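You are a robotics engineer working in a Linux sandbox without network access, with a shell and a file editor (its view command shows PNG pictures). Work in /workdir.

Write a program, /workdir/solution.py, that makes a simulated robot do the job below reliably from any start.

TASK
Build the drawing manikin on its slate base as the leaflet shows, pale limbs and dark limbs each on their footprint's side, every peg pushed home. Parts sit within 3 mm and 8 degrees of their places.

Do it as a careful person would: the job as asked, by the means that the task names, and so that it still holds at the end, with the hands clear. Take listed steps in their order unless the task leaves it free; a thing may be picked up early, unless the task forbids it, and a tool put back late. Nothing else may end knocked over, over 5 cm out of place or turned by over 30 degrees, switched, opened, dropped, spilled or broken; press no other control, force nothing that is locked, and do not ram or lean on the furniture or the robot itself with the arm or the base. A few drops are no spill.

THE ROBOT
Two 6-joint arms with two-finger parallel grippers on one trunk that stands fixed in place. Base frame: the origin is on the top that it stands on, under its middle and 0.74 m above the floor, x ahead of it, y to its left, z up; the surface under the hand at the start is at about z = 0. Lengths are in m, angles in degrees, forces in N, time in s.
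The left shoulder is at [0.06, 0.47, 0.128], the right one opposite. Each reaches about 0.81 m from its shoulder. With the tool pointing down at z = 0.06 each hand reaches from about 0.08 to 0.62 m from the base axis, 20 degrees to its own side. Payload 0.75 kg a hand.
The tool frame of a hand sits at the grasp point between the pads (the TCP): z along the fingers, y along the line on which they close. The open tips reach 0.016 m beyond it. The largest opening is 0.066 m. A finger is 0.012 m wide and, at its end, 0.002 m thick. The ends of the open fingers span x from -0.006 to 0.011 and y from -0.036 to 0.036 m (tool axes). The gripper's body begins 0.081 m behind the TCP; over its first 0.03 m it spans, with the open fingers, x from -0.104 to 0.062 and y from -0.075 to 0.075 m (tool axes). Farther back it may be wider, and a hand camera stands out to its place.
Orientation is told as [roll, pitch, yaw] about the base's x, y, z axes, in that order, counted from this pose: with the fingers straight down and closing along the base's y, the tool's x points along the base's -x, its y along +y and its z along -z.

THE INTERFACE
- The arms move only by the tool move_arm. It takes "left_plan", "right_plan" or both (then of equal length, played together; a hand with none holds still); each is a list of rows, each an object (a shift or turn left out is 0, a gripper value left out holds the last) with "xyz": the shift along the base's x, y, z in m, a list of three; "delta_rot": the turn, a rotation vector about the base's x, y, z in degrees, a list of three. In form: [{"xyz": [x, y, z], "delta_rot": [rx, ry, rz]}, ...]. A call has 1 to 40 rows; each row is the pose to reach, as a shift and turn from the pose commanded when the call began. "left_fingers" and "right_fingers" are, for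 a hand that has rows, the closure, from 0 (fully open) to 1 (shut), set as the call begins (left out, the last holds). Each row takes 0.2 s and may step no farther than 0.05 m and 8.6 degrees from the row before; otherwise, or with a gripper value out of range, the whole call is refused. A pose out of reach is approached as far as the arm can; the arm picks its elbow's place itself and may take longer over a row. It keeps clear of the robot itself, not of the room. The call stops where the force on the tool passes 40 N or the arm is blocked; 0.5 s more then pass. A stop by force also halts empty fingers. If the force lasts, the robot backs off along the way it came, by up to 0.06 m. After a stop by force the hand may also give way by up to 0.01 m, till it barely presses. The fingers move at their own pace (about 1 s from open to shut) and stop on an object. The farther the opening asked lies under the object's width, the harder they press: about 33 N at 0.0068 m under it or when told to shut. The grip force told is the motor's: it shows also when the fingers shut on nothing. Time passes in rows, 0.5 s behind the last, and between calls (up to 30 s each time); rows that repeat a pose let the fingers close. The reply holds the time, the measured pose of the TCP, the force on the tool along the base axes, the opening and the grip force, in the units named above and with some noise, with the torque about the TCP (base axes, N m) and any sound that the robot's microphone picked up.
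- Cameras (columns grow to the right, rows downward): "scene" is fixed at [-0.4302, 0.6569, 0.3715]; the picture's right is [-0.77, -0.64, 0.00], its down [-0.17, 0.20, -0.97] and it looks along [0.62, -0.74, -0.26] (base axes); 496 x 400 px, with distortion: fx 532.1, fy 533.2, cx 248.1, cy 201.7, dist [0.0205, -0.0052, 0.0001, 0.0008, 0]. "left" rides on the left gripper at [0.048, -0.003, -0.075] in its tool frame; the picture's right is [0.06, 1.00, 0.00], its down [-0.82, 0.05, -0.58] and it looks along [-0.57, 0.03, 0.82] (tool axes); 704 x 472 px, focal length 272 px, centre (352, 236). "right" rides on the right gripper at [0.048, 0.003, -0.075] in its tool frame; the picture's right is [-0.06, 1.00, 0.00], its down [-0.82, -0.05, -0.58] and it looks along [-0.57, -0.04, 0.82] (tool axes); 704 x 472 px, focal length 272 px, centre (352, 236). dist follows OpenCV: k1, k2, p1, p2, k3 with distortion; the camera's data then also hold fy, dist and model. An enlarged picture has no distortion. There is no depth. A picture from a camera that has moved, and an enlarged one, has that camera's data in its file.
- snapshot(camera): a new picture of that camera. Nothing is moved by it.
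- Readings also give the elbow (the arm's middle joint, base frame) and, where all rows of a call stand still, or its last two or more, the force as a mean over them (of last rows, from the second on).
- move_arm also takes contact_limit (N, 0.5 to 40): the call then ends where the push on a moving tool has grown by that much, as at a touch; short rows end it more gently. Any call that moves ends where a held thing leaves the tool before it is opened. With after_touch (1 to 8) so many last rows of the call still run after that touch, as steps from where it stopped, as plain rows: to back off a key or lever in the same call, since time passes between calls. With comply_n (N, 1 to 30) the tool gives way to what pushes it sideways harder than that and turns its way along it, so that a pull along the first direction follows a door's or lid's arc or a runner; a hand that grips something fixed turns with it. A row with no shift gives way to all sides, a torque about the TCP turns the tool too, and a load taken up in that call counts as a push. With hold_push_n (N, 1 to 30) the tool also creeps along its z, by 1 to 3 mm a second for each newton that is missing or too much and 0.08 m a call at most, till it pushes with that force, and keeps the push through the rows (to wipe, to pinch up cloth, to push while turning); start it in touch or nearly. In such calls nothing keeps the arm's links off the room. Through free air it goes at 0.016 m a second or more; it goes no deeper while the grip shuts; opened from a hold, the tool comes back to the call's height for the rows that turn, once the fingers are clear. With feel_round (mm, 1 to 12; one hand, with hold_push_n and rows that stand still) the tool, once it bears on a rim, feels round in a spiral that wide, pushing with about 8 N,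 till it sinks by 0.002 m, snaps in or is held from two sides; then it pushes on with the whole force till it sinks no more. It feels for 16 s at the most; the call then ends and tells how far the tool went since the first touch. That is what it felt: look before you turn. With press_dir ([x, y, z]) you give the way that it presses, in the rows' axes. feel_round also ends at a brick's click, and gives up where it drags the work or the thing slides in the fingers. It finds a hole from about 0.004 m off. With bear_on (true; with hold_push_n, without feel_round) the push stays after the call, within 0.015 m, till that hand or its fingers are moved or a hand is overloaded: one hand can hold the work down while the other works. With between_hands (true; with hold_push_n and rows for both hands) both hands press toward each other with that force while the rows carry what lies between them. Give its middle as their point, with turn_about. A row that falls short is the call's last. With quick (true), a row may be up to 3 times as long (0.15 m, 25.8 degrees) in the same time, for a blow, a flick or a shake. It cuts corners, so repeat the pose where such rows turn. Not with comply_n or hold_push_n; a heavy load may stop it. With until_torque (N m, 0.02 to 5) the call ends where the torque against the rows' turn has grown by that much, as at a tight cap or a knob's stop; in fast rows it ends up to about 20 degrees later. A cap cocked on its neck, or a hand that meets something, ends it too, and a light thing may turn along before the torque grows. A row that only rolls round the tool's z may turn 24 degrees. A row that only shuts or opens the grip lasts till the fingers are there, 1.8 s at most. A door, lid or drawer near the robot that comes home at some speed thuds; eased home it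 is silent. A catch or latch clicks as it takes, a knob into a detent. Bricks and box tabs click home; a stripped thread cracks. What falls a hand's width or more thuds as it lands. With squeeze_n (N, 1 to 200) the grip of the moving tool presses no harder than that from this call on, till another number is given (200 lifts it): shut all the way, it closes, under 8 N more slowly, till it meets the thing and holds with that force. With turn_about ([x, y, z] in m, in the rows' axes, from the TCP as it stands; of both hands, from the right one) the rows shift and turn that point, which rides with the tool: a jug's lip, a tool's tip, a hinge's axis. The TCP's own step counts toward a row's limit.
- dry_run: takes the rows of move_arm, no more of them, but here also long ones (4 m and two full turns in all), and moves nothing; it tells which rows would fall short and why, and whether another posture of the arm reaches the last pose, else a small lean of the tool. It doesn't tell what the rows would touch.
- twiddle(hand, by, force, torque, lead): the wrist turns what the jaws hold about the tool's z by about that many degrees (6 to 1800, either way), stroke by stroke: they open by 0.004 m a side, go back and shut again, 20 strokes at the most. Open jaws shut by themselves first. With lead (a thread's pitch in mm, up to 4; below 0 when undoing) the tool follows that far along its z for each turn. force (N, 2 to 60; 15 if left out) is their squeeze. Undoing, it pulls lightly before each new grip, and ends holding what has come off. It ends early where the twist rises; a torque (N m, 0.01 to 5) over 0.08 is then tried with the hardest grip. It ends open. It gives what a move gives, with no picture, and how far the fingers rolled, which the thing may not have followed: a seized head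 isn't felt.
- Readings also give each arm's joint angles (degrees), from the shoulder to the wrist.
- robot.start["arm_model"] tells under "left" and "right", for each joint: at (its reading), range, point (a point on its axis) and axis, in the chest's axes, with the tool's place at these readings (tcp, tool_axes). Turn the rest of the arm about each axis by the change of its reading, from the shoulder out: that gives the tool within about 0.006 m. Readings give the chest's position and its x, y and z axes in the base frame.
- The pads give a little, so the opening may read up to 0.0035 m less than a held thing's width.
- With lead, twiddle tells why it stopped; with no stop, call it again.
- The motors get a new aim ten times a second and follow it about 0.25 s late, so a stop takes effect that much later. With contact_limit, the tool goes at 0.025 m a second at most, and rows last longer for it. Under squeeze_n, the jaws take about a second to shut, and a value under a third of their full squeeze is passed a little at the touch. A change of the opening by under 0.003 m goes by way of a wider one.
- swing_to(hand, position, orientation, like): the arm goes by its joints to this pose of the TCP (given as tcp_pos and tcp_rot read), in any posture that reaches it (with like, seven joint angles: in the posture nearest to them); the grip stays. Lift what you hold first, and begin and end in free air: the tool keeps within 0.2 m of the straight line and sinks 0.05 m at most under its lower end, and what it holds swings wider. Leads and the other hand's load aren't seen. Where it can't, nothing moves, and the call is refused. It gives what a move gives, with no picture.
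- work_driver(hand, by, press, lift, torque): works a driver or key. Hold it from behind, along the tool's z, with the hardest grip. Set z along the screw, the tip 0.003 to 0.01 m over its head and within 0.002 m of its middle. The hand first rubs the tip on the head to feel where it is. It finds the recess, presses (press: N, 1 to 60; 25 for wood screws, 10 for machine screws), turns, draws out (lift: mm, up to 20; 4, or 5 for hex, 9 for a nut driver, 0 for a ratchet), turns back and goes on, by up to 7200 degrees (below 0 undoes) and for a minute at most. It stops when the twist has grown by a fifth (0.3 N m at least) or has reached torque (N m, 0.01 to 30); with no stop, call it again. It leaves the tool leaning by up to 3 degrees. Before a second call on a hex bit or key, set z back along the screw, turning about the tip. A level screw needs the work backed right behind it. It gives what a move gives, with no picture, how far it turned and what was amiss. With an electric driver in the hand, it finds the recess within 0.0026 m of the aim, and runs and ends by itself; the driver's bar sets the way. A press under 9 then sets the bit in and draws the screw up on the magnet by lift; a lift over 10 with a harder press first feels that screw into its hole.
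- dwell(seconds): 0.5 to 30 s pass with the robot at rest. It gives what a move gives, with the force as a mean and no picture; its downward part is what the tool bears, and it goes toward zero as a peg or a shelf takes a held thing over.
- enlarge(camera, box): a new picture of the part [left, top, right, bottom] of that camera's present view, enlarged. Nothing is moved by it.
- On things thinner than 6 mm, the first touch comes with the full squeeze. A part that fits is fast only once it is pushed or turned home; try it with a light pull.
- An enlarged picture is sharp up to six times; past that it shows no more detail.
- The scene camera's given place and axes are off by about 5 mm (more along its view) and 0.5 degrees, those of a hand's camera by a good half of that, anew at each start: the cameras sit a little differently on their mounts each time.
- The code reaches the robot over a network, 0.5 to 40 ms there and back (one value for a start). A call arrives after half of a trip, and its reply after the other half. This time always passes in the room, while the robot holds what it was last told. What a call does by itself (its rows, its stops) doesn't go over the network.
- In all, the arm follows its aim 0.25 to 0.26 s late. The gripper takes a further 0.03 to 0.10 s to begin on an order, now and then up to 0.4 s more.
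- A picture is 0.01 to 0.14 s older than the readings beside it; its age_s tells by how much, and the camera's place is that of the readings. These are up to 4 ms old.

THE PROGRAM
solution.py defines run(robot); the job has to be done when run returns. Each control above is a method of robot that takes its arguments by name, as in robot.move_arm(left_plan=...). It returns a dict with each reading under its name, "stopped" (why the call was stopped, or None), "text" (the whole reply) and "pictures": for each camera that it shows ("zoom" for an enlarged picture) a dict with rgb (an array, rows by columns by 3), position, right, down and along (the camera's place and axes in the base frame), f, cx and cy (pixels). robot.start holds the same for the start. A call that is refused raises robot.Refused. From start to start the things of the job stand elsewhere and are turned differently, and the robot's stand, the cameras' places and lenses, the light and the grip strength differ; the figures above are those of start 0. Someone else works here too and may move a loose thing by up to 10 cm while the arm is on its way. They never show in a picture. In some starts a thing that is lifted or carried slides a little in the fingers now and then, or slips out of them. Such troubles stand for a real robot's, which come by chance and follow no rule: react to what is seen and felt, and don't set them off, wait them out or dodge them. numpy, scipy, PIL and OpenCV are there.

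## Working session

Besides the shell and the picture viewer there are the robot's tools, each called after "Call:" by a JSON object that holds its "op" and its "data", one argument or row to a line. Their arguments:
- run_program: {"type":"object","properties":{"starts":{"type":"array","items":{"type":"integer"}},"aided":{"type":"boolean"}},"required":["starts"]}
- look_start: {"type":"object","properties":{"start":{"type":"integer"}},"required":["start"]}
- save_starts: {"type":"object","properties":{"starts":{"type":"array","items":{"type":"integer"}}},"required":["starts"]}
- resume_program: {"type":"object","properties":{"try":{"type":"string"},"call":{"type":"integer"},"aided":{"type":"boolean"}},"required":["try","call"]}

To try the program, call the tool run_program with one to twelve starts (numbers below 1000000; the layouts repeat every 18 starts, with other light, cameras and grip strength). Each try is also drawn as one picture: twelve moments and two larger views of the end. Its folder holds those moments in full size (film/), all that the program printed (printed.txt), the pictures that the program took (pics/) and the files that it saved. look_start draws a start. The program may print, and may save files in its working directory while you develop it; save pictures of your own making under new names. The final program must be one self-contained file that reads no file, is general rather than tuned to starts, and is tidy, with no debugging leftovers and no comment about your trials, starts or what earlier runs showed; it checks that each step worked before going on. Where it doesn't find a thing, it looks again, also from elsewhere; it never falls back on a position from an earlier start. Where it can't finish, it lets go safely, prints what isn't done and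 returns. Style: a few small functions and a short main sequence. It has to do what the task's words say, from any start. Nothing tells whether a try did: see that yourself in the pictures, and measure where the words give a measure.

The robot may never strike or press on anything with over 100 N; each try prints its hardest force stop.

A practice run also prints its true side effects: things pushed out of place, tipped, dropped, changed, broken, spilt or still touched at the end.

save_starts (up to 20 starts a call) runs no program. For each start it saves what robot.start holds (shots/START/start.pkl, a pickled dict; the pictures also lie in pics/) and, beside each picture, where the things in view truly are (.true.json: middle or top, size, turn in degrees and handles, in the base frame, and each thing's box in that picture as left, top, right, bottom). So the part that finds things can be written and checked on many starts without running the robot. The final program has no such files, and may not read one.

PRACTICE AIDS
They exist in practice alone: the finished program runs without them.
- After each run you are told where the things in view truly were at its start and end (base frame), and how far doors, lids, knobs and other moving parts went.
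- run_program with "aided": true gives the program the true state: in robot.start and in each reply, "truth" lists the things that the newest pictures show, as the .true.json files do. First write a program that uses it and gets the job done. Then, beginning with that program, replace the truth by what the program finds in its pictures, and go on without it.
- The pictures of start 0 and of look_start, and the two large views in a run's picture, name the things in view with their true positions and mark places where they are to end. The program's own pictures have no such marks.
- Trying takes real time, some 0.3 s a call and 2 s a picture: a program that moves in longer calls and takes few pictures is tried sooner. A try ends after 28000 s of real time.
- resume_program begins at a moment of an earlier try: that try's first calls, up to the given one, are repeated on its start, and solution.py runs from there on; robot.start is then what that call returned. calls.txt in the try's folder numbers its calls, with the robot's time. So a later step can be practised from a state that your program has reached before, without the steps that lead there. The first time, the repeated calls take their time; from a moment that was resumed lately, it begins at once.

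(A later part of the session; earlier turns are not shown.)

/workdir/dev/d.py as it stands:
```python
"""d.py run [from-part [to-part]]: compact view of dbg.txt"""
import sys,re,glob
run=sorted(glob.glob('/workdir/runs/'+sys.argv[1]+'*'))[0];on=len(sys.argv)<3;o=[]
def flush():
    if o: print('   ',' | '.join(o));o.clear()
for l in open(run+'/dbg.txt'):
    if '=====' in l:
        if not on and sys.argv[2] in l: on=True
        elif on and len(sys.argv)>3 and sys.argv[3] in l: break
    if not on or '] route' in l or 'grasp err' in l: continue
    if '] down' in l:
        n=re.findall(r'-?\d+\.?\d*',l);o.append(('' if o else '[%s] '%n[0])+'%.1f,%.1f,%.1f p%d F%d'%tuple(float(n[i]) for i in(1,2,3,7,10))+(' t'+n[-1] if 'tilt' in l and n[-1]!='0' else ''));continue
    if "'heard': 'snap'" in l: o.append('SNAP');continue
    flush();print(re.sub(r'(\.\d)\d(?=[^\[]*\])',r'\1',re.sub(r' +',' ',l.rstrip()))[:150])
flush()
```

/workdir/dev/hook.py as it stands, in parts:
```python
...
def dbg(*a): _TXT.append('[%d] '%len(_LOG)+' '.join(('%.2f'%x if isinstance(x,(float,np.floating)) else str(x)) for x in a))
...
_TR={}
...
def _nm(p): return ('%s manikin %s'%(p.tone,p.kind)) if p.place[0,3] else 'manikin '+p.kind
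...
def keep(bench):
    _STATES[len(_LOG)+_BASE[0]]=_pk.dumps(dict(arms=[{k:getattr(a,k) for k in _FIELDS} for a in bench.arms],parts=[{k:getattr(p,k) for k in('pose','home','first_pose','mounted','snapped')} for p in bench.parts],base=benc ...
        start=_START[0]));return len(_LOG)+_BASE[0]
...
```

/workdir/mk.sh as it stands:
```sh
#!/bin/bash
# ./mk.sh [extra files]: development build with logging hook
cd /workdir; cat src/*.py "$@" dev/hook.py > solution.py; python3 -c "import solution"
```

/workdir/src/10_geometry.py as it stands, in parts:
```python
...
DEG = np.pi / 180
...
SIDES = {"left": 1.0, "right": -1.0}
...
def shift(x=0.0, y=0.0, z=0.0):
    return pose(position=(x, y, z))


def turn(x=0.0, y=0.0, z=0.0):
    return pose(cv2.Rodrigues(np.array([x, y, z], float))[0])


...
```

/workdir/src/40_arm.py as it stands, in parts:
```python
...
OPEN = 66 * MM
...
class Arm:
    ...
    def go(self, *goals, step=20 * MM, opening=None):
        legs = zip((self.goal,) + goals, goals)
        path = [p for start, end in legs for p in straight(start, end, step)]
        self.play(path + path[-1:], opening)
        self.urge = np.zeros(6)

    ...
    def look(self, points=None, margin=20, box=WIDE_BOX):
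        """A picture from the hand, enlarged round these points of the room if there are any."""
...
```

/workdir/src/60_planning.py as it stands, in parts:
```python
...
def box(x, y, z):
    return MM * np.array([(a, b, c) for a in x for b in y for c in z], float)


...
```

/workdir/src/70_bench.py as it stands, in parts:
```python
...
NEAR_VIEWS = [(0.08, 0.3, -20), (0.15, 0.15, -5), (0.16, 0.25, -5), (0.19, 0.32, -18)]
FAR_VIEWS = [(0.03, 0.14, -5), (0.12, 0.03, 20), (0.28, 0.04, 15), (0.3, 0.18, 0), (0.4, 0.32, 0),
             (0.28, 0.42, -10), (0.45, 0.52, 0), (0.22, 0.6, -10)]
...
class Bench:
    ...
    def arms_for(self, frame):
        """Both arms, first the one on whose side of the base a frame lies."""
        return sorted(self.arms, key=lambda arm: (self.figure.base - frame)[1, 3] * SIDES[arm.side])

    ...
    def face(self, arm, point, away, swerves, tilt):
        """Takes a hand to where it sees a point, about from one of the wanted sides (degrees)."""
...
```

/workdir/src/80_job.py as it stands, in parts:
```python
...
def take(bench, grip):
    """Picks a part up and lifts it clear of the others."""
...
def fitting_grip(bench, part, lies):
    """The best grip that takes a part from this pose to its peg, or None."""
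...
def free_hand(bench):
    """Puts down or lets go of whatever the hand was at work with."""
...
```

```bash
cd /workdir; mkdir -p bak/src_034; cp src/* bak/src_034/; cat > dev/s.py <<'E'
"""s.py prefix: events per run"""
import re,sys,glob
for r in sorted(glob.glob('/workdir/runs/'+sys.argv[1]+'*')):
    o=[];part=''
    for l in open(r+'/dbg.txt'):
        if '=====' in l: part=re.sub(r' \d+','',l.split('=====')[1]).strip()
        for k in('MISSED','RESEAT','TROUBLE','DROP','put ','Error','REFUSED'):
            if k in l: o.append('%s%s %s'%(l.split()[0],part,l.split(k)[1].strip()[:40] if k in('TROUBLE','Error','REFUSED') else k.strip()))
        if '] real' in l: o.append(l.strip())
    print(r.split('/')[-1],'; '.join(o))
E
python3 dev/s.py 034; python3 dev/d.py 034_start0 "dark hand" | grep -v "held\|figure\|seen [a-z ]*arm" | cut -c1-170 | head -32; python3 dev/d.py 034_start1 "dark upper" "pale fore" | grep -v "held\|figure\|seen" | cut -c1-170
```

```text
034_start0 [293]chest the chest is not where it was; [329]chest put; [670]dark hand the right hand falls short; [734]dark hand the dark hand is nowhere to be seen; [793]dark hand RESEAT; [820] real 1268.18 cpu 168.89
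034_start1 [454]dark upper arm stopped in row 1 (right hand): the held ; [494]dark upper arm put; [523]dark upper arm put; [565]dark upper arm put; [601]dark upper arm put; [624]dark upper arm the dark upper arm does not stay standin; [642]dark upper arm put; [682]dark upper arm put; [899] real 1340.88 cpu 207.92
034_start11 [446]dark upper arm MISSED; [461]dark upper arm MISSED; [633] real 999.35 cpu 119.39
034_start15 [91]dark foot the dark foot is not where it was; [618]dark hand put; [673]dark hand MISSED; [696]dark hand RESEAT; [711]dark hand RESEAT; [736] real 1145.50 cpu 137.71
034_start3 [601] real 993.64 cpu 114.33
034_start9 [373]head MISSED; [388]head MISSED; [657] real 1069.22 cpu 125.46
[660] ===== dark hand 660
[660] costs [ 7.6 7.6 15.5 15.9]
[663] grip right 25.00 [ 99.6 -33.7 163.1 -9.4 26.2 17.7] [ 54.3 -2.9 65.7 20.5 100.7 -48.3]
[666] locate [ 1.4 0.4 -0.0 -0.0 -0.0 0.0] 0.49 0.83 vs truth [ 2.8 -0.9 2.3 -0. -0. 0.6] tilt 0
[669] locate [-0.4 1.9 -3.3 0.0 -0.0 1.2] 0.57 0.87 vs truth [ 2.3 1.1 -1.1 0. -0. 1.8] tilt 0
[670] NOTE move_arm {'right hand out of reach, approached as far as the arm can': "row 4 (row 4: the arm would meet the robot's body; short by 0.004 m
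[670] TROUBLE the right hand falls short
[677] check [ 0.6 0.7 -0.6 -0.0 0.8 0.1] 0.71 0.92 TRUE [ 1. -1. -0.7 -13. ] tilt 1 pp(0.0,-0.0,-0.2,0.0) pu(0.1,0.2,0.5,0.4) du(0.1,-0.1,1.1,0.1) pf(
[677] ===== dark hand 677
[685] seen dark hand 0.76 vs truth [ 1.4 -0. -1.4 0. 0.1 0.3] tilt 0
[685] fallen dark hand 0.73 0.05 vs truth [ 0.6 0.4 -5.5 0. 0.1 0.1] tilt 0
[691] examined dark hand 0.55 0.06 vs truth [-0. 1.3 -3. 0. -0.1 0.3] tilt 0
[734] TROUBLE the dark hand is nowhere to be seen
[739] check [ 0.5 0.6 -0.6 -0.1 0.7 0.0] 0.72 0.92 TRUE [ 1. -1. -0.7 -13. ] tilt 1 pp(0.0,-0.0,-0.2,-0.0) pu(0.1,0.3,0.4,0.4) du(0.1,-0.1,1.0,0.0) pf
[739] ===== dark hand 739
[747] seen dark hand 0.78 vs truth [ 1.5 0.1 -1.9 0. 0. 0.2] tilt 0
[747] fallen dark hand 0.78 0.06 vs truth [ 0.7 0.1 -4.2 0. 0.1 0.1] tilt 0
[753] examined dark hand 0.73 0.09 vs truth [ 1.3 1.1 -1.2 0.1 -0.1 0.6] tilt 0
[753] costs [13.0 13.6 20.8 21.4]
[756] grip right 25.00 [ 99.6 -32.0 163.2 -10.4 24.5 18.6] [ 54.0 -2.2 65.0 21.0 101.0 -47.9]
[758] locate [ 1.4 2.0 -2.6 0.0 0.0 -0.0] 0.53 0.90 vs truth [ 2.8 3.2 -3.9 0.1 0. 0.5] tilt 0
[761] locate [-0.0 -0.4 1.9 0.0 0.0 0.4] 0.50 0.87 vs truth [ 2.7 2.7 -2. 0.1 0. 1. ] tilt 0
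[769] width 12.20 13.00
    [776] 0.8,-0.3,17.4 p0 F12 | 0.6,0.1,14.5 p0 F13 | 0.2,-0.2,13.0 p0 F13 | 0.4,-0.0,12.4 p0 F13 | 0.2,-0.1,11.9 p0 F12 | 0.1,-0.5,9.9 p0 F-1 | -0.2,0.8,7.5 p0 F12 | 0.
[784] sunk -0.19 4.68 0.80 tilt 0
    [785] 0.3,0.3,2.6 p0 F3 | -0.4,-0.4,-0.6 p0 F11
[793] check [-1.4 -1.7 -0.7 0.5 -0.7 0.4] 0.74 0.86 TRUE [ 1.9 0.6 -0.5 -0. ] tilt 1 pp(0.0,-0.2,-0.3,0.0) pu(0.1,0.0,0.4,0.4) du(0.1,-0.1,1.1,0.2) pf
[793] RESEAT
[809] check [-1.2 -0.8 -0.8 0.3 -0.6 0.6] 0.68 0.87 TRUE [ 1.2 -1.3 -0.5 -0. ] tilt 1 pp(0.0,-0.2,-0.2,-0.0) pu(0.1,-0.0,0.4,0.3) du(0.1,-0.1,1.1,0.0)
[814] check [ 0.1 -0.7 -0.2 0.3 0.0 0.4] 0.71 0.88 pp(0.0,0.2,0.1,0.5) ph(-0.2,0.1,-0.1,-0.0) pu(0.1,-0.0,0.9,-0.3) du(0.2,0.1,0.9,-0.2) pf(-0.1,-0.1,
[818] check [-1.7 -1.3 -0.8 0.4 -0.9 -0.5] 0.71 0.75 TRUE [-0.6 -0. -0.5 0. ] tilt 1 pp(0.0,0.2,0.1,0.5) pu(0.2,0.1,1.1,-0.3) du(0.1,0.2,0.0,-0.0) pf(
[820] END pelvis [0. 0. 0.8 0. ] tilt 0; chest [0. 0. 0.8 0. ] tilt 0; neck [ 0. 0. 0.8 -93. ] tilt 0; head ; pale upper arm [ 0.1 0.4 0. -0. ] tilt 1
[442] ===== dark upper arm 442
[442] costs [2.0 2.9 3.5 5.9]
[444] grip right 20.00 [ 72.4 -20.4 154.9 10.1 26.4 -21.6] [80.3 1.9 74. -1.5 84.0 4.0]
[447] locate [ 1.7 2.8 -3.7 0.0 0.0 -0.4] 0.78 0.98 vs truth [-5.3 -2.9 -2.6 -0.1 0. -0.7] tilt 0
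[450] locate [ 0.1 -1.5 2.1 -0.0 -0. 0.3] 0.71 0.98 vs truth [-5.1 -4.4 -0.4 -0.2 0. -0.3] tilt 0
[452] width 22.80 24.00
[453] MOVED dark manikin upper arm [ 120 -264 22] [ 130 -195 22] -94.00 -117.00 58
[454] MOVED dark manikin upper arm [ 130 -195 22] [ 140 -200 18] -117.00 -120.00 115
[462] check [ 0.1 -0.0 0.0 -0.2 0.0 -0.3] 0.72 0.82 TRUE [ 0. 0. 0.8 -1. ] tilt 0 pp(-0.0,-0.1,0.1,-0.4) pc(0.1,-0.1,-0.0,0.0) pu(0.2,0.0,1.0,0.1)
[462] ===== dark upper arm 462
[471] fallen dark upper arm 0.83 0.08 vs truth mid [-9.5 -2.7 5.4] tilt 115
[477] examined dark upper arm 0.66 120.94 vs truth mid [-3.3 -6. -4.8] tilt 115
[480] grip right 85.00 [ 47.3 2.4 140.1 47.7 52.7 132.4] [ 107.3 21.6 81.2 -77.4 116.6 -162.4]
[482] locate [-4.5 3.5 4.6 -0.5 1.8 1.0] 0.53 0.91 vs truth mid [-7.6 -2.6 0.3] tilt 115
[485] locate [ 0.3 0.0 -1.3 -2.2 -4. 0.0] 0.64 0.84 vs truth mid [-6.7 -2.8 -0.2] tilt 115
[493] width 16.30 18.00
[494] put right 30.24 [ 27.8 9.4 143.2 40.8 73.7 -65.4] [ 109.4 -316.7 17.1]
    [498] 2.3,0.2,12.8 p0 F3 | 0.9,-0.2,10.0 p0 F4 | 0.8,-0.2,6.6 p0 F4 | -0.2,0.1,2.1 p0 F4 | 0.3,0.2,-2.1 p0 F5
[504] MOVED dark manikin upper arm [ 122 -287 25] [ 106 -279 18] 66.00 61.00 115
[512] examined dark upper arm 0.70 122.72 vs truth mid [-0.6 -5.9 -0.9] tilt 114
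[515] grip right 90.00 [ 44.0 -6.4 148.0 35.3 58.9 -41.1] [ 50.7 18.6 89.7 82.2 112.4 159.9 ]
[517] locate [-0.3 -1.0 0.7 -0.3 0.0 0.0] 0.54 0.89 vs truth mid [-0.9 -7. -0.3] tilt 114
[520] locate [ 0.7 -0.0 1.2 -0.7 0.4 0.4] 0.55 0.90 vs truth mid [-0.4 -6.9 0.6] tilt 114
[522] width 16.30 18.00
[523] put right 35.79 [ 12.9 11.7 139.1 28.0 79.5 102.8] [ 172.0 -321.3 17.6]
    [527] 2.3,-0.2,14.7 p0 F4 | 1.1,-0.1,12.6 p0 F4 | 0.5,0.0,10.2 p0 F4 | 0.4,-0.1,7.1 p0 F4 | 0.5,0.0,3.6 p0 F3 | -0.7,1.3,1.1 p0 F9 | -0.4,1.2,-0.6 p0 F14 | -0.4,1.2,-
[541] MOVED dark manikin upper arm [ 165 -343 19] [ 196 -350 22] -100.00 -104.00 0
[548] examined dark upper arm 0.76 123.87 vs truth [-13. -0.9 14.6 29.8 120.2 0.3] tilt 0
[551] grip right 90.00 [ 24.5 4.2 135.3 16.0 72.1 -62.9 ] [105.0 28.8 73.2 -81.6 123.6 14.8 ]
[553] locate [-0.0 -0.4 0.6 -0.2 0.9 0.1] 0.44 0.87 vs truth [-13.1 -1.3 15.2 29.6 121.2 -0.1] tilt 0
[556] locate [ 0.2 -0.2 -0.4 -0.5 -0.2 0.4] 0.57 0.87 vs truth [-12.8 -1.6 14.8 28.8 121. -0.4] tilt 0
[564] MOVED dark manikin forearm [ 176 -194 42] [ 172 -193 42] -94.00 -94.00 0
[564] MOVED dark manikin hand [ 62 -258 28] [ 57 -256 28] 86.00 86.00 0
[564] width 16.30 18.00
[565] put right 36.13 [ 14.5 11.8 138.2 28.2 79.6 102.9] [ 160.2 -363.8 16.8]
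    [569] 1.6,0.7,12.9 p0 F5 | 1.5,0.3,11.6 p0 F5 | -0.2,-0.2,8.7 p0 F4 | 0.3,0.5,4.8 p0 F4 | 1.0,0.1,1.5 p0 F4 | 0.2,0.1,-2.6 p0 F3
[584] examined dark upper arm 0.76 110.23 vs truth mid [-13.4 -1.4 -2.2] tilt 73
[587] grip right 80.01 [ 91.4 -18.1 157.4 -36.7 54.8 37.3 ] [ 106.1 23.3 75.0 -73.4 119.0 -164.6]
[589] locate [ 1.2 -1.3 -1.8 0.3 -0.0 -0.3] 0.49 0.87 vs truth mid [-12. -2.6 -3.8] tilt 73
[592] locate [ 0.3 -0.3 0.8 -0.2 -0.3 -0.1] 0.46 0.89 vs truth mid [-11.5 -3. -3.1] tilt 73
[600] width 16.00 18.00
[601] put right 27.56 [ 27.5 7.1 144.4 41.2 72.2 -66.6 ] [ 110.2 -316.8 16.8]
    [605] 2.0,0.1,12.5 p0 F4 | 1.8,0.1,10.2 p0 F4 | 1.6,-0.1,6.2 p0 F4 | 0.9,0.3,2.2 p0 F7 | -1.1,0.5,-1.0 p0 F8 | -1.0,0.5,-1.2 p0 F10 | -1.0,0.5,-1.2 p0 F15 | -0.9,0.6,
[616] MOVED dark manikin upper arm [ 124 -289 19] [ 94 -272 22] 62.00 58.00 0
[624] examined dark upper arm 0.75 127.01 vs truth [ 0.2 -6.7 15.2 -67.2 -107.8 -0.3] tilt 0
[624] TROUBLE the dark upper arm does not stay standing
[629] check [ 0.3 -0.0 0.0 -0.2 0.1 -0.2] 0.73 0.83 TRUE [ 0. 0. 0.8 -1. ] tilt 0 pp(-0.0,-0.1,0.2,-0.2) pc(0.1,-0.1,-0.0,-0.0) pu(0.1,-0.0,1.0,0.0)
[629] ===== dark upper arm 629
[632] grip right 113.70 [ 84.7 -0.6 135.0 -2.4 66.7 -149.8] [ 107.6 20.1 106.0 -103.5 112.6 23.1]
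[635] locate [ 0.3 -1.8 -2.4 -0.5 0.0 0.1] 0.72 0.94 vs truth [ 0.5 -8.5 12.8 -67.5 -107.9 0.3] tilt 0
[638] locate [ 0.3 0.5 1.4 0.1 -0.9 0.2] 0.56 0.90 vs truth [ 0.9 -7.9 14.3 -67.3 -108.8 -0.2] tilt 0
[641] width 16.00 18.00
[642] put right 63.51 [ 12.0 10.3 139.9 29.8 78.6 121.1] [ 149.4 -362.4 20.8]
    [647] 2.0,-0.4,13.5 p0 F5 | 1.1,-0.7,11.7 p0 F4 | 1.2,-0.1,8.9 p0 F5 | 1.1,-0.1,5.5 p0 F4 | 0.2,0.2,1.6 p0 F4 | -0.3,0.1,-2.5 p0 F4
[654] MOVED dark manikin upper arm [ 171 -340 23] [ 160 -327 22] 43.00 41.00 0
[662] examined dark upper arm 0.72 0.37 vs truth [-4.7 -4.8 -1.8 0.2 -0.3 0.1] tilt 0
[662] costs [inf inf inf inf]
[665] costs [inf inf inf inf]
[666] costs [inf inf inf inf]
[667] costs [inf inf inf inf]
[668] costs [inf inf inf inf]
[669] costs [inf inf inf inf]
[670] costs [inf inf inf inf]
[671] costs [inf inf inf inf]
[672] costs [11.1 19.0 inf inf]
[673] grip right 6.00 [ 55.5 -21.6 153.9 1.7 53.1 13.3] [ 79.6 12.2 58.3 -0.2 103.1 -176.8]
[675] locate [-1.1 0.4 0.8 0.0 -0.0 -0. ] 0.79 0.98 vs truth [-5.8 -4.4 -0.9 0.2 -0.3 0.1] tilt 0
[678] locate [ 0.6 -0.1 0.5 -0.0 -0.0 0.1] 0.74 0.98 vs truth [-5.2 -4.4 -0.4 0.2 -0.3 0.2] tilt 0
[681] width 22.80 24.00
[682] put right 0.00 [ 39.5 -14.1 147.3 1.7 52.9 12.4] [ 192.8 -352.6 9. ]
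    [686] 1.1,0.1,15.9 p0 F3 | 0.7,0.3,14.1 p0 F4 | 0.1,0.4,12.8 p0 F6 | 0.2,0.6,11.5 p0 F5 | -0.2,-0.0,9.6 p0 F5 | -0.1,0.2,6.8 p0 F4 | 0.6,0.1,4.1 p0 F4 | -0.9,0.6,0.5 
[709] examined dark upper arm 0.74 0.27 vs truth [-5.8 -3. -0.8 0.1 -0.2 -0. ] tilt 0
[709] costs [11.3 19.0 inf inf]
[711] grip right 10.00 [ 39.1 -12.7 146.3 2.6 55.9 -168.5] [79.7 10.3 61.2 -0.4 98.1 3.1]
[713] locate [ 0.4 0.6 0.2 0.0 -0.0 -0.0] 0.88 0.98 vs truth [-5.4 -2.3 -0.5 0.1 -0.3 -0.1] tilt 0
[716] locate [ 0.4 -0.6 0.4 0.0 -0.0 0.0] 0.77 0.98 vs truth [-4.9 -3. -0.1 0.2 -0.3 0. ] tilt 0
[719] width 22.80 24.00
    [726] -0.1,-0.5,21.5 p0 F11 | -0.0,-0.9,18.6 p0 F9 | 0.4,-0.4,17.3 p0 F-7 | -0.3,0.8,14.5 p0 F9 | -0.3,-0.1,12.1 p0 F8 | -0.4,-0.3,11.1 p0 F8 | 0.0,0.7,8.6 p0 F8 | 0.
[748] check [ 0.3 -0.0 -0.2 -0.0 1.0 0.0] 0.69 0.62 TRUE [-0.8 -0.7 0. 0. ] tilt 1 pp(-0.0,-0.1,-0.2,0.2) pu(0.0,0.0,0.0,0.0) du(0.0,0.0,1.3,-0.2)
```

```bash
cd /workdir; python3 dev/ov.py 034_start1 3 0.7 p544 p546 p548 553 556 p580 p582 p584 589; cp /tmp/a.png /tmp/b.png
```

```text
(no output)
```

View /tmp/b.png

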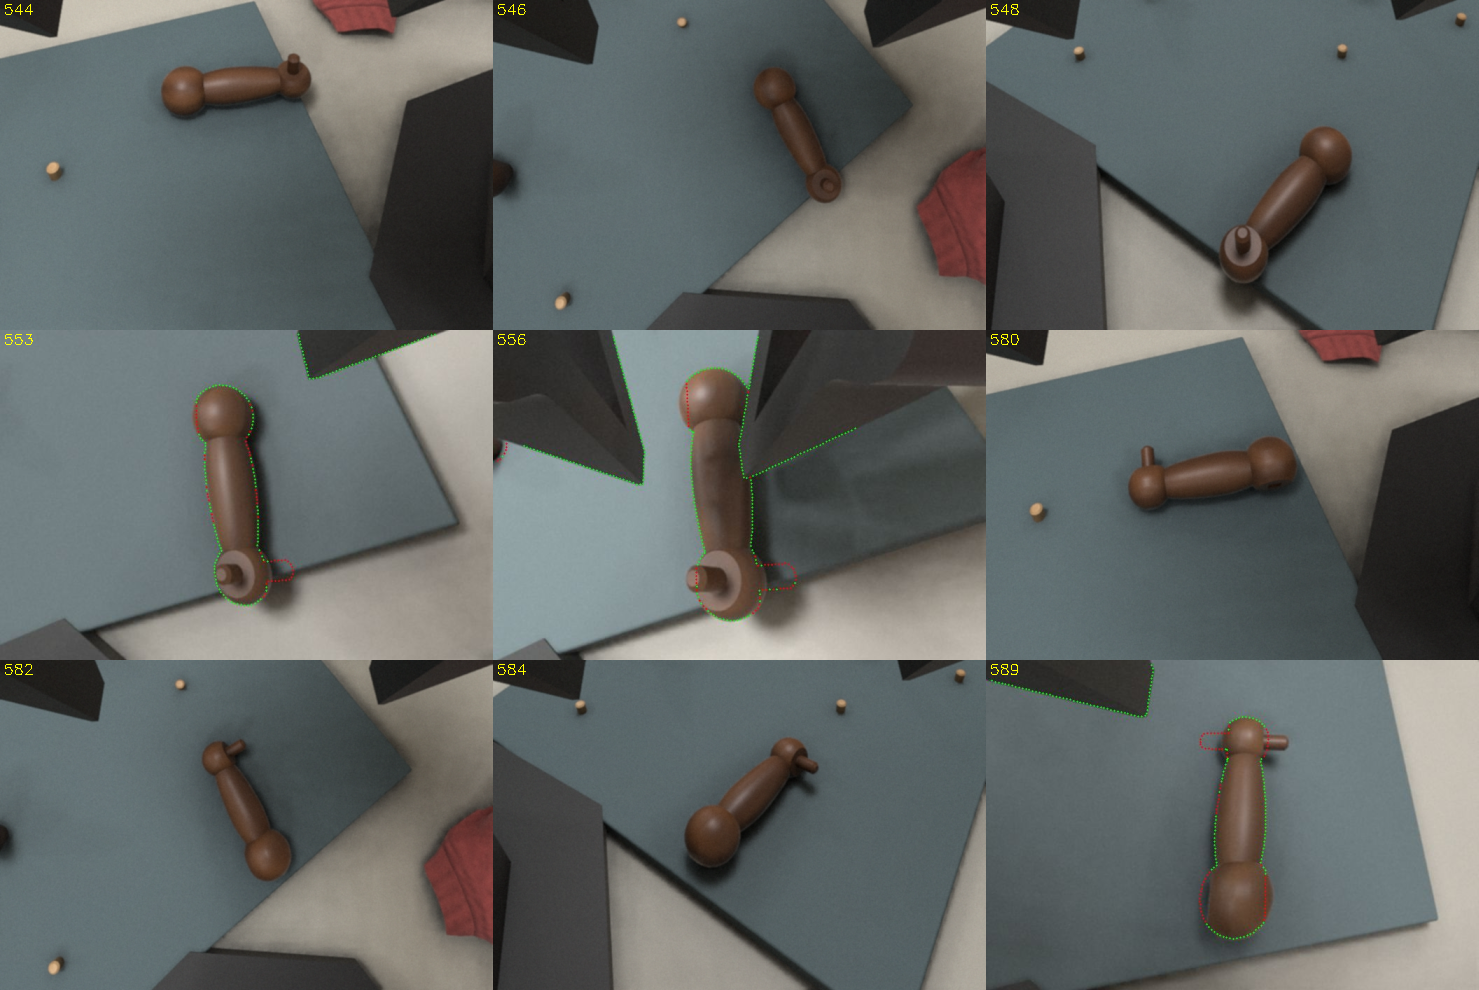

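```bash
cd /workdir; cat > dev/x6.py <<'E'
def build(bench):
    rnd=np.random.default_rng(int(abs(bench.arms[0].offset[0])*1e7))
    for k in rnd.permutation(16):
        part=bench.parts[k]
        if part.home: continue
        part.home=True
        dbg('=====',part.name,keep(bench))
        if part.pose is None: continue
        grip=fitting_grip(bench,part,part.pose)
        if grip is None: continue
        was=part.pose
        take(bench,grip);arm=grip.arm
        arm.go(shift(z=-rnd.uniform(0,0.04))@arm.goal)
        arm.grip(OPEN);arm.robot.dwell(seconds=3);bench.grip=None
        arm.look()
        t=_TR.get(_nm(part))
        if t is None: continue
        dbg('DROP',was[:3,3]*1000,np.array(t['centre'])*1000,t['tilt'])
        part.pose=shift(*t['centre'])@turn(z=t['yaw']*DEG)@turn(x=t['tilt']*DEG)@shift(*-part.middle)
        if t['centre'][2]<0: continue
        arm=bench.arms_for(part.pose)[0];around=np.array(t['centre'])+box(*[(-45, 45)] * 2, (0,))+rnd.normal(size=3)*.003
        for swerve,tilt in ((-70, 20), (0, -15), (70, 20)):
            if bench.face(arm,around.mean(0),0.24,[swerve],tilt): arm.look(around);dbg('VIEW')
    dbg('=====','neck',keep(bench))
    for arm in bench.arms:
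        for x,y,tilt in NEAR_VIEWS+FAR_VIEWS:
            if bench.face(arm, np.array([x, y * SIDES[arm.side], 0.02]), 0.3, [0], tilt): arm.look();dbg('SURVEY')
_gr=get_ready
def get_ready(bench):
    if bench.figure is None: _gr(bench)
    else: free_hand(bench)
E
./mk.sh dev/x6.py; python3 dev/d.py 034_start11 "dark upper" "pale fore" | cut -c1-420;  python3 dev/d.py 034_start9 head "pale upper" | cut -c1-420
```

```text
[421] ===== dark upper arm 421
[421] costs [ 4.1 4.9 11.3 12.5]
[423] grip right 25.00 [ 72.7 -16.0 153.4 12.5 18.3 -20.3] [ 68.4 6.8 68.9 16.1 84.8 -39.6]
[426] locate [ 0.1 2.9 -1.9 0.0 0.0 -0.4] 0.83 0.99 vs truth [ 5.5 1. -2. -0.1 0. 0.6] tilt 0
[429] locate [-1.2 -0.2 1.8 -0.0 0. 0.3] 0.80 0.98 vs truth [ 4.2 0.7 -0.2 -0.1 0. 0.9] tilt 0
[431] width 22.40 24.00
[435] figure [ 2.9 -1.2 -0.0 -0.0 0.1 0.4 ] 0.85 pp(-0.0,-0.1,-0.0,0.2) pu(-0.0,-0.0,-0.0,-0.0)
[435] held [ 0.1 0.0 -0.3 -0.2 0.2 -0.2] 0.68
[437] figure [-0.0 0.0 -0.0 -0. -0.0 0.0] 0.88 pp(0.0,-0.1,-0.1,0.1) pu(0.0,-0.0,0.0,-0.0)
[437] held [ 0.1 0.0 -0.0 -0.1 -0.0 -0. ] 0.68
    [438] 0.2,-0.5,20.1 p0 F8 | -0.2,-0.2,17.1 p0 F8 | 1.0,-0.1,15.5 p0 F8 | 0.3,0.2,15.3 p0 F12 | 0.9,-0.5,15.0 p0 F6 t1 | 0.7,-0.4,15.1 p1 F8 t1 | -0.1,-0.9,14.9 p2 F4 t1 | 0.2,0.1,14.6 p2 F2 t1 | 0.2,0.1,14.8 p2 F10 t1
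[446] MISSED TRUE [ 1.1 1.5 15.1 0. ] tilt 1
[449] figure [-0.5 0.0 0.1 0.0 0.0 -0.1] 0.85 pp(0.0,-0.1,-0.1,-0.0) pu(-0.0,-0.0,-0.0,0.0)
[449] held [-0.2 0.0 -0.2 -0.5 -0.2 -0.0] 0.71
[451] figure [-0.0 0. 0.0 -0.0 -0.0 0.0] 0.89 pp(0.0,-0.1,-0.1,0.0) pu(0.0,-0.0,0.0,-0.0)
[451] held [ 0.1 -0.0 -0.0 0.0 0.1 0.0] 0.67
    [452] -0.3,-0.8,21.4 p0 F9 | 0.4,0.5,18.6 p0 F3 | 1.3,-0.3,16.2 p0 F7 | -0.5,-0.4,15.3 p0 F9 | 0.6,-0.2,15.2 p0 F10 | 0.2,-0.8,15.2 p0 F-5 | 0.3,-0.8,15.2 p1 F3 | 0.3,-0.7,15.1 p2 F10 t1 | 0.3,0.7,15.1 p2 F10 | -0.4,-0.1,15.0 p2 F2 t1
[461] MISSED TRUE [ 2.7 -0.1 15.1 0. ] tilt 1
[464] figure [ 0.0 0.1 -0.1 0.0 0.0 -0.0] 0.84 pp(0.0,-0.0,-0.1,-0.0) pu(-0.0,-0.0,-0.0,0.0)
[464] held [-0.0 0.0 0.0 -0. -0.1 -0.0] 0.70
[466] figure [-0.0 -0.0 0.3 0.0 -0.0 0.1] 0.86 pp(0.0,-0.0,-0.1,0.1) pu(0.0,0.0,0.0,-0.0)
[466] held [ 0.0 -0.0 -0.0 0.1 0.0 0. ] 0.67
    [467] 0.8,-0.6,20.6 p0 F7 | 0.1,-0.4,17.4 p0 F9 | -0.2,-0.6,14.7 p0 F1 | 0.3,-0.3,13.4 p0 F8 | -1.1,-0.3,11.9 p0 F-2 | 0.5,-0.2,9.9 p0 F7 | 0.1,0.1,6.9 p0 F8 | 0.2,0.1,2.7 p0 F8 | 0.1,-0.6,-0.0 p0 F8 | -0.5,1.1,0.1 p0 F8 | 0.5,0.1,-0.4 p0 F5 t1 | 0.5,-0.1,-0.4 p0 F9 t1 | 0.4,-0.1,-0.4 p1 F9 t1 | 0.3,-0.1,-0.4 p1 F7 t1 | 0.3,-0.1,-0.5 p1 F8 t1 | 0.0,-1.2,-0.7 p1 F0 t2
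[489] check [ 0.0 0.5 -0.0 -0.1 0.9 0.2] 0.86 0.89 TRUE [0.8 0.5 0. 0. ] tilt 1 pp(0.0,-0.1,-0.2,0.2) pu(0.0,0.0,-0.0,0.0) du(0.2,0.0,1.1,0.0)
[346] ===== head 346
[346] costs [3.5 3.5 3.6 3.6]
[348] grip right 45.00 [120.8 8.5 130.9 -30. 78.2 152.5] [79.6 10.6 60.8 -0.0 63.2 -0.2]
[351] locate [ 1.4 0.0 -2.1 -0.1 0.0 -0.3] 0.83 0.99
[354] locate [ 1.0 -0.2 0.1 -0.0 0.0 -1.1] 0.86 0.99
[357] width 29.50 32.00
[361] figure [-4.8 0.8 0.6 -0.3 -0.1 -0.4] 0.81 pp(0.0,0.1,-0.2,-0.3)
[361] held [-0.2 0.0 -0.2 0. -1.1 0.2] 0.82
[363] figure [ 0.2 -2.9 2.4 0.1 0.0 0.2 ] 0.77 pp(0.0,0.0,-0.0,-0.1)
[363] held [-0.0 -0.0 -0. -0.1 0.3 0.0] 0.82
    [364] 0.3,-0.1,11.5 p0 F13 | -0.5,0.0,8.2 p0 F12 | 0.4,-1.1,7.8 p0 F12 | -1.8,-0.1,8.0 p0 F-6 | -0.4,-0.6,7.7 p1 F7 | -0.1,0.7,7.7 p2 F-4 | -0.0,-1.0,7.8 p3 F10 | 0.6,0.1,7.7 p4 F4 | 0.4,0.2,7.8 p4 F9 | -0.5,-0.9,7.9 p4 F15
[373] MISSED
[376] figure [ 0.0 2.2 -1.0 -0.0 -0.0 -0.0] 0.81 pp(-0.0,0.0,-0.1,-0.1)
[376] held [ 0. 0.0 -0.0 -0.0 -0.2 0.2] 0.81
[378] figure [ 0.1 -0. -0.4 0.2 0.0 0.2] 0.72 pp(-0.0,-0.0,0.1,0.1)
[378] held [-0.0 0.0 0.0 0.1 0.3 -0.2 ] 0.85
    [379] -0.4,0.6,11.6 p0 F11 | 0.9,-0.2,9.6 p0 F11 | 0.6,-0.3,9.5 p0 F11 | -0.7,-0.4,9.3 p0 F-2 | -0.8,-0.4,9.4 p1 F-3 | 0.3,0.0,9.5 p2 F1 | -0.3,-0.2,9.2 p3 F11 | -1.0,-0.6,9.2 p4 F15 | 1.1,-0.1,9.3 p4 F0 | -0.3,-0.1,9.2 p4 F11
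[388] MISSED
[391] figure [-0.5 0.4 -0.1 -0.2 -0.1 -0.3] 0.81 pp(-0.0,0.1,-0.1,-0.2)
[391] held [ 0.0 -0.0 -0.0 -0.2 -0.4 0.3] 0.81
[393] figure [ 0.1 -1. 0.6 0.1 0.0 0.0] 0.80 pp(0.0,-0.0,0.0,-0.1)
[393] held [-0.0 0.0 0.0 0.2 0.5 -0.2] 0.81
    [394] 0.2,-0.1,17.4 p0 F12 | 0.5,-0.6,15.2 p0 F11 | 0.1,0.5,11.8 p0 F12 | -0.1,0.1,8.8 p0 F12 | 0.7,-0.2,7.7 p0 F11 | -1.4,-0.1,7.7 p0 F5 t1 | -1.0,-0.2,7.6 p0 F4 | 0.9,0.1,5.6 p1 F2 | 0.4,0.6,5.5 p0 F9 | -1.3,0.0,5.5 p1 F3 t1 | -0.2,-0.6,4.8 p3 F12 t1 | -0.8,-0.3,4.6 p3 F10 t1 | -0.8,-0.9,4.0 p5 F16 t1 | -0.2,-0.1,2.7 p5 F9 | -0.3,-0.1,2.6 p5 F12 | 0.1,-0.6,2.5 p7 F22 | SNAP | -0.4,0.6,-1.6 p9 F22
[418] check [-0.2 -0.1 0.1 0.0 -0.1 -0.5] 0.75 0.90 pp(0.0,0.1,-0.2,-0.5) ph(0.1,0.0,0.0,0.0)
```

Call:
{"op": "run_program", "data": {
  "starts": [4,5,6,8,10],
  "aided": true
}}

```text
start 4: the program ran to its end; ended at 251 s after 137 calls; force stops 0; side effects: none; picture: runs/035_start4/film.png
truly, at the start (base frame, m): manikin base middle [0.17, 0.041, 0.015], turned -73.0 degrees; pale manikin upper arm middle [0.1, 0.257, 0.022], turned 89.0 degrees; pale manikin forearm middle [0.153, 0.182, 0.042], turned -91.0 degrees; pale manikin hand middle [0.045, 0.257, 0.028], turned -91.0 degrees; dark manikin upper arm middle [0.148, -0.207, 0.022], turned -83.0 degrees; dark manikin forearm middle [0.193, -0.127, 0.042], turned -83.0 degrees; dark manikin hand middle [0.093, -0.213, 0.028], turned 97.0 degrees; manikin pelvis middle [0.207, 0.321, 0.039], turned -91.0 degrees; pale manikin foot middle [0.033, 0.19, 0.027], turned -91.0 degrees; pale manikin shin middle [0.17, 0.246, 0.051], turned -91.0 degrees; pale manikin thigh middle [0.218, 0.185, 0.053], turned -91.0 degrees; dark manikin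 foot middle [0.075, -0.147, 0.027], turned -83.0 degrees; dark manikin shin middle [0.216, -0.19, 0.051], turned -83.0 degrees; dark manikin thigh middle [0.258, -0.124, 0.053], turned -83.0 degrees; manikin chest middle [0.26, -0.26, 0.045], turned 7.0 degrees; manikin neck middle [0.047, 0.33, 0.023], turned -91.0 degrees
truly, at the end (base frame, m): manikin base middle [0.17, 0.041, 0.015], turned -73.0 degrees; pale manikin upper arm middle [0.098, 0.256, 0.022], turned 89.0 degrees; pale manikin forearm middle [0.101, 0.177, 0.017], turned -78.0 degrees; pale manikin hand middle [0.044, 0.258, 0.028], turned -91.0 degrees; dark manikin upper arm middle [0.148, -0.207, 0.022], turned -83.0 degrees; dark manikin forearm middle [0.193, -0.127, 0.042], turned -83.0 degrees; dark manikin hand middle [0.093, -0.213, 0.028], turned 97.0 degrees; manikin pelvis middle [0.132, 0.331, 0.039], turned -94.0 degrees; pale manikin foot middle [0.033, 0.191, 0.027], turned -91.0 degrees; pale manikin shin middle [0.169, 0.248, 0.051], turned -91.0 degrees; pale manikin thigh middle [0.242, 0.268, 0.023], turned -30.0 degrees; dark manikin foot middle [0.075, -0.147, 0.027], turned -83.0 degrees; dark manikin shin middle [0.216, -0.19, 0.051], turned -83.0 degrees; dark manikin thigh middle [0.258, -0.124, 0.053], turned -83.0 degrees; manikin chest middle [0.26, -0.26, 0.045], turned 7.0 degrees; manikin neck middle [0.046, 0.331, 0.023], turned -91.0 degrees
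the left hand falls short
the left hand falls short
the left hand falls short
the left hand falls short
the left hand falls short
the left hand falls short
the left hand falls short
the pelvis is not where it was
the left hand falls short
the left hand falls short
the left hand falls short
the left hand falls short
the left hand falls short
Not in place: pale shin, dark thigh, chest, neck, pale hand, dark hand

start 5: the program ran to its end; ended at 240 s after 134 calls; force stops 0; side effects: none; picture: runs/035_start5/film.png
truly, at the start (base frame, m): manikin base middle [0.18, 0.04, 0.015], turned -102.0 degrees; pale manikin upper arm middle [0.09, 0.264, 0.022], turned 95.0 degrees; pale manikin forearm middle [0.151, 0.195, 0.042], turned -85.0 degrees; pale manikin hand middle [0.035, 0.258, 0.028], turned -85.0 degrees; dark manikin upper arm middle [0.15, -0.192, 0.022], turned -83.0 degrees; dark manikin forearm middle [0.196, -0.112, 0.042], turned -83.0 degrees; dark manikin hand middle [0.095, -0.197, 0.028], turned 97.0 degrees; manikin pelvis middle [0.189, 0.339, 0.039], turned -85.0 degrees; pale manikin foot middle [0.031, 0.19, 0.027], turned -85.0 degrees; pale manikin shin middle [0.16, 0.261, 0.051], turned -85.0 degrees; pale manikin thigh middle [0.215, 0.205, 0.053], turned -85.0 degrees; dark manikin foot middle [0.077, -0.132, 0.027], turned -83.0 degrees; dark manikin shin middle [0.218, -0.175, 0.051], turned -83.0 degrees; dark manikin thigh middle [0.261, -0.11, 0.053], turned -83.0 degrees; manikin chest middle [0.262, -0.246, 0.045], turned 7.0 degrees; manikin neck middle [0.029, 0.331, 0.023], turned -85.0 degrees
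truly, at the end (base frame, m): manikin base middle [0.18, 0.04, 0.015], turned -102.0 degrees; pale manikin upper arm middle [0.09, 0.265, 0.022], turned 95.0 degrees; pale manikin forearm middle [0.151, 0.195, 0.042], turned -85.0 degrees; pale manikin hand middle [0.077, 0.268, 0.021], turned 6.0 degrees; dark manikin upper arm middle [0.15, -0.192, 0.022], turned -83.0 degrees; dark manikin forearm middle [0.196, -0.112, 0.042], turned -83.0 degrees; dark manikin hand middle [0.095, -0.197, 0.028], turned 97.0 degrees; manikin pelvis middle [0.19, 0.339, 0.039], turned -85.0 degrees; pale manikin foot middle [0.031, 0.191, 0.027], turned -85.0 degrees; pale manikin shin middle [0.159, 0.278, 0.051], turned -104.0 degrees; pale manikin thigh middle [0.234, 0.258, 0.023], turned 49.0 degrees; dark manikin foot middle [0.077, -0.132, 0.027], turned -83.0 degrees; dark manikin shin middle [0.218, -0.175, 0.051], turned -83.0 degrees; dark manikin thigh middle [0.261, -0.11, 0.053], turned -83.0 degrees; manikin chest middle [0.262, -0.246, 0.045], turned 7.0 degrees; manikin neck middle [0.03, 0.331, 0.023], turned -85.0 degrees
the left hand falls short
the left hand falls short
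the left hand falls short
the left hand falls short
the left hand falls short
the left hand falls short
the left hand falls short
the left hand falls short
the left hand falls short
the left hand falls short
the left hand falls short
the left hand falls short
the left hand falls short
Not in place: pale foot, dark thigh, pelvis, neck, pale upper arm, pale forearm

start 6: the program ran to its end; ended at 292 s after 165 calls; force stops 0; side effects: none; picture: runs/035_start6/film.png
truly, at the start (base frame, m): manikin base middle [0.204, 0.044, 0.015], turned -77.0 degrees; pale manikin upper arm middle [0.102, 0.266, 0.022], turned 102.0 degrees; pale manikin forearm middle [0.171, 0.206, 0.042], turned -78.0 degrees; pale manikin hand middle [0.048, 0.253, 0.028], turned -78.0 degrees; dark manikin forearm middle [0.158, -0.142, 0.042], turned -90.0 degrees; dark manikin hand middle [0.048, -0.214, 0.028], turned 90.0 degrees; manikin pelvis middle [0.19, 0.353, 0.039], turned -78.0 degrees; pale manikin foot middle [0.052, 0.185, 0.027], turned -78.0 degrees; pale manikin shin middle [0.172, 0.272, 0.051], turned -78.0 degrees; pale manikin thigh middle [0.233, 0.224, 0.053], turned -78.0 degrees; dark manikin foot middle [0.038, -0.147, 0.027], turned -90.0 degrees; dark manikin shin middle [0.173, -0.207, 0.051], turned -90.0 degrees; dark manikin thigh middle [0.223, -0.146, 0.053], turned -90.0 degrees; manikin chest middle [0.208, -0.281, 0.045], turned 0.0 degrees; manikin neck middle [0.033, 0.324, 0.023], turned -78.0 degrees; manikin head middle [0.048, -0.287, 0.031], turned -90.0 degrees
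truly, at the end (base frame, m): manikin base middle [0.204, 0.044, 0.015], turned -77.0 degrees; pale manikin upper arm middle [0.101, 0.266, 0.022], turned 102.0 degrees; pale manikin forearm middle [0.124, 0.197, 0.017], turned -78.0 degrees; pale manikin hand middle [0.048, 0.253, 0.028], turned -78.0 degrees; dark manikin upper arm middle [0.103, -0.216, 0.022], turned -90.0 degrees; dark manikin forearm middle [0.099, -0.134, 0.017], turned -96.0 degrees; dark manikin hand middle [0.048, -0.214, 0.028], turned 90.0 degrees; manikin pelvis middle [0.19, 0.355, 0.039], turned -79.0 degrees; pale manikin foot middle [0.052, 0.185, 0.027], turned -78.0 degrees; pale manikin shin middle [0.171, 0.272, 0.051], turned -78.0 degrees; pale manikin thigh middle [0.196, 0.281, 0.023], turned -134.0 degrees; dark manikin foot middle [0.037, -0.147, 0.027], turned -90.0 degrees; dark manikin shin middle [0.173, -0.207, 0.051], turned -90.0 degrees; dark manikin thigh middle [0.191, -0.225, 0.023], turned -27.0 degrees; manikin chest middle [0.208, -0.282, 0.045], turned 0.0 degrees; manikin neck middle [0.033, 0.324, 0.023], turned -78.0 degrees
the left hand falls short
the left hand falls short
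the left hand falls short
the left hand falls short
the left hand falls short
the left hand falls short
the left hand falls short
the left hand falls short
the left hand falls short
the left hand falls short
the left hand falls short
the left hand falls short
the left hand falls short
Not in place: pale foot, head

start 8: the program ran to its end; ended at 314 s after 173 calls; force stops 0; side effects: none; picture: runs/035_start8/film.png
truly, at the start (base frame, m): manikin base middle [0.176, 0.009, 0.015], turned -107.0 degrees; pale manikin upper arm middle [0.11, 0.235, 0.022], turned 96.0 degrees; pale manikin forearm middle [0.172, 0.167, 0.042], turned -84.0 degrees; pale manikin hand middle [0.056, 0.228, 0.028], turned -84.0 degrees; dark manikin upper arm middle [0.131, -0.204, 0.022], turned -95.0 degrees; dark manikin forearm middle [0.192, -0.135, 0.042], turned -95.0 degrees; dark manikin hand middle [0.076, -0.198, 0.028], turned 85.0 degrees; manikin pelvis middle [0.208, 0.311, 0.039], turned -84.0 degrees; pale manikin foot middle [0.053, 0.16, 0.027], turned -84.0 degrees; pale manikin shin middle [0.181, 0.233, 0.051], turned -84.0 degrees; pale manikin thigh middle [0.237, 0.178, 0.053], turned -84.0 degrees; dark manikin foot middle [0.072, -0.13, 0.027], turned -95.0 degrees; dark manikin shin middle [0.201, -0.201, 0.051], turned -95.0 degrees; dark manikin thigh middle [0.256, -0.145, 0.053], turned -95.0 degrees; manikin chest middle [0.23, -0.279, 0.045], turned -5.0 degrees; manikin neck middle [0.048, 0.3, 0.023], turned -84.0 degrees
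truly, at the end (base frame, m): manikin base middle [0.176, 0.009, 0.015], turned -107.0 degrees; pale manikin upper arm middle [0.109, 0.228, 0.022], turned 106.0 degrees; pale manikin forearm middle [0.126, 0.155, 0.017], turned -77.0 degrees; pale manikin hand middle [0.056, 0.228, 0.028], turned -84.0 degrees; dark manikin upper arm middle [0.131, -0.204, 0.022], turned -95.0 degrees; dark manikin forearm middle [0.192, -0.135, 0.042], turned -95.0 degrees; dark manikin hand middle [0.076, -0.198, 0.028], turned 85.0 degrees; manikin pelvis middle [0.208, 0.323, 0.039], turned -88.0 degrees; pale manikin foot middle [0.052, 0.161, 0.027], turned -84.0 degrees; pale manikin shin middle [0.181, 0.234, 0.051], turned -84.0 degrees; pale manikin thigh middle [0.21, 0.252, 0.023], turned -144.0 degrees; dark manikin foot middle [0.072, -0.13, 0.027], turned -95.0 degrees; dark manikin shin middle [0.201, -0.201, 0.051], turned -95.0 degrees; dark manikin thigh middle [0.256, -0.145, 0.053], turned -95.0 degrees; manikin chest middle [0.23, -0.279, 0.045], turned -5.0 degrees; manikin neck middle [0.066, 0.3, 0.023], turned -77.0 degrees
the left hand falls short
the left hand falls short
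the left hand falls short
the left hand falls short
the left hand falls short
the left hand falls short
the left hand falls short
the left hand falls short
the left hand falls short
the left hand falls short
the left hand falls short
the left hand falls short
the left hand falls short
Not in place: pale foot, pale shin, dark shin, dark thigh, chest, dark upper arm

start 10: the program ran to its end; ended at 180 s after 103 calls; force stops 0; side effects: none; picture: runs/035_start10/film.png
truly, at the start (base frame, m): manikin base middle [0.162, -0.059, 0.015], turned -102.0 degrees; pale manikin upper arm middle [0.137, 0.212, 0.022], turned 81.0 degrees; pale manikin forearm middle [0.18, 0.131, 0.042], turned -99.0 degrees; pale manikin hand middle [0.083, 0.219, 0.028], turned -99.0 degrees; dark manikin upper arm middle [0.128, -0.281, 0.022], turned -95.0 degrees; dark manikin forearm middle [0.189, -0.212, 0.042], turned -95.0 degrees; dark manikin hand middle [0.073, -0.274, 0.028], turned 85.0 degrees; manikin pelvis middle [0.251, 0.261, 0.039], turned -99.0 degrees; pale manikin foot middle [0.062, 0.155, 0.027], turned -99.0 degrees; pale manikin shin middle [0.205, 0.193, 0.051], turned -99.0 degrees; pale manikin thigh middle [0.245, 0.125, 0.053], turned -99.0 degrees; dark manikin foot middle [0.069, -0.207, 0.027], turned -95.0 degrees; dark manikin shin middle [0.198, -0.278, 0.051], turned -95.0 degrees; dark manikin thigh middle [0.253, -0.223, 0.053], turned -95.0 degrees; manikin chest middle [0.227, -0.356, 0.045], turned -5.0 degrees; manikin neck middle [0.094, 0.291, 0.023], turned -99.0 degrees
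truly, at the end (base frame, m): manikin base middle [0.162, -0.059, 0.015], turned -102.0 degrees; pale manikin upper arm middle [0.137, 0.213, 0.022], turned 81.0 degrees; pale manikin forearm middle [0.179, 0.131, 0.042], turned -99.0 degrees; pale manikin hand middle [0.082, 0.22, 0.028], turned -99.0 degrees; dark manikin upper arm middle [0.128, -0.281, 0.022], turned -95.0 degrees; dark manikin forearm middle [0.189, -0.212, 0.042], turned -95.0 degrees; dark manikin hand middle [0.073, -0.274, 0.028], turned 85.0 degrees; manikin pelvis middle [0.251, 0.261, 0.039], turned -99.0 degrees; pale manikin foot middle [0.062, 0.155, 0.027], turned -99.0 degrees; pale manikin shin middle [0.205, 0.238, 0.02], turned -167.0 degrees; pale manikin thigh middle [0.244, 0.126, 0.053], turned -99.0 degrees; dark manikin foot middle [0.069, -0.207, 0.027], turned -95.0 degrees; dark manikin shin middle [0.198, -0.278, 0.051], turned -95.0 degrees; dark manikin thigh middle [0.253, -0.223, 0.053], turned -95.0 degrees; manikin chest middle [0.227, -0.356, 0.045], turned -5.0 degrees; manikin neck middle [0.094, 0.292, 0.023], turned -99.0 degrees
the left hand falls short
the left hand falls short
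the left hand falls short
the left hand falls short
the left hand falls short
the left hand falls short
the left hand falls short
the left hand falls short
the left hand falls short
the left hand falls short
the left hand falls short
the left hand falls short
the left hand falls short
Not in place: dark foot, pelvis, neck, pale upper arm, dark upper arm, pale hand
```

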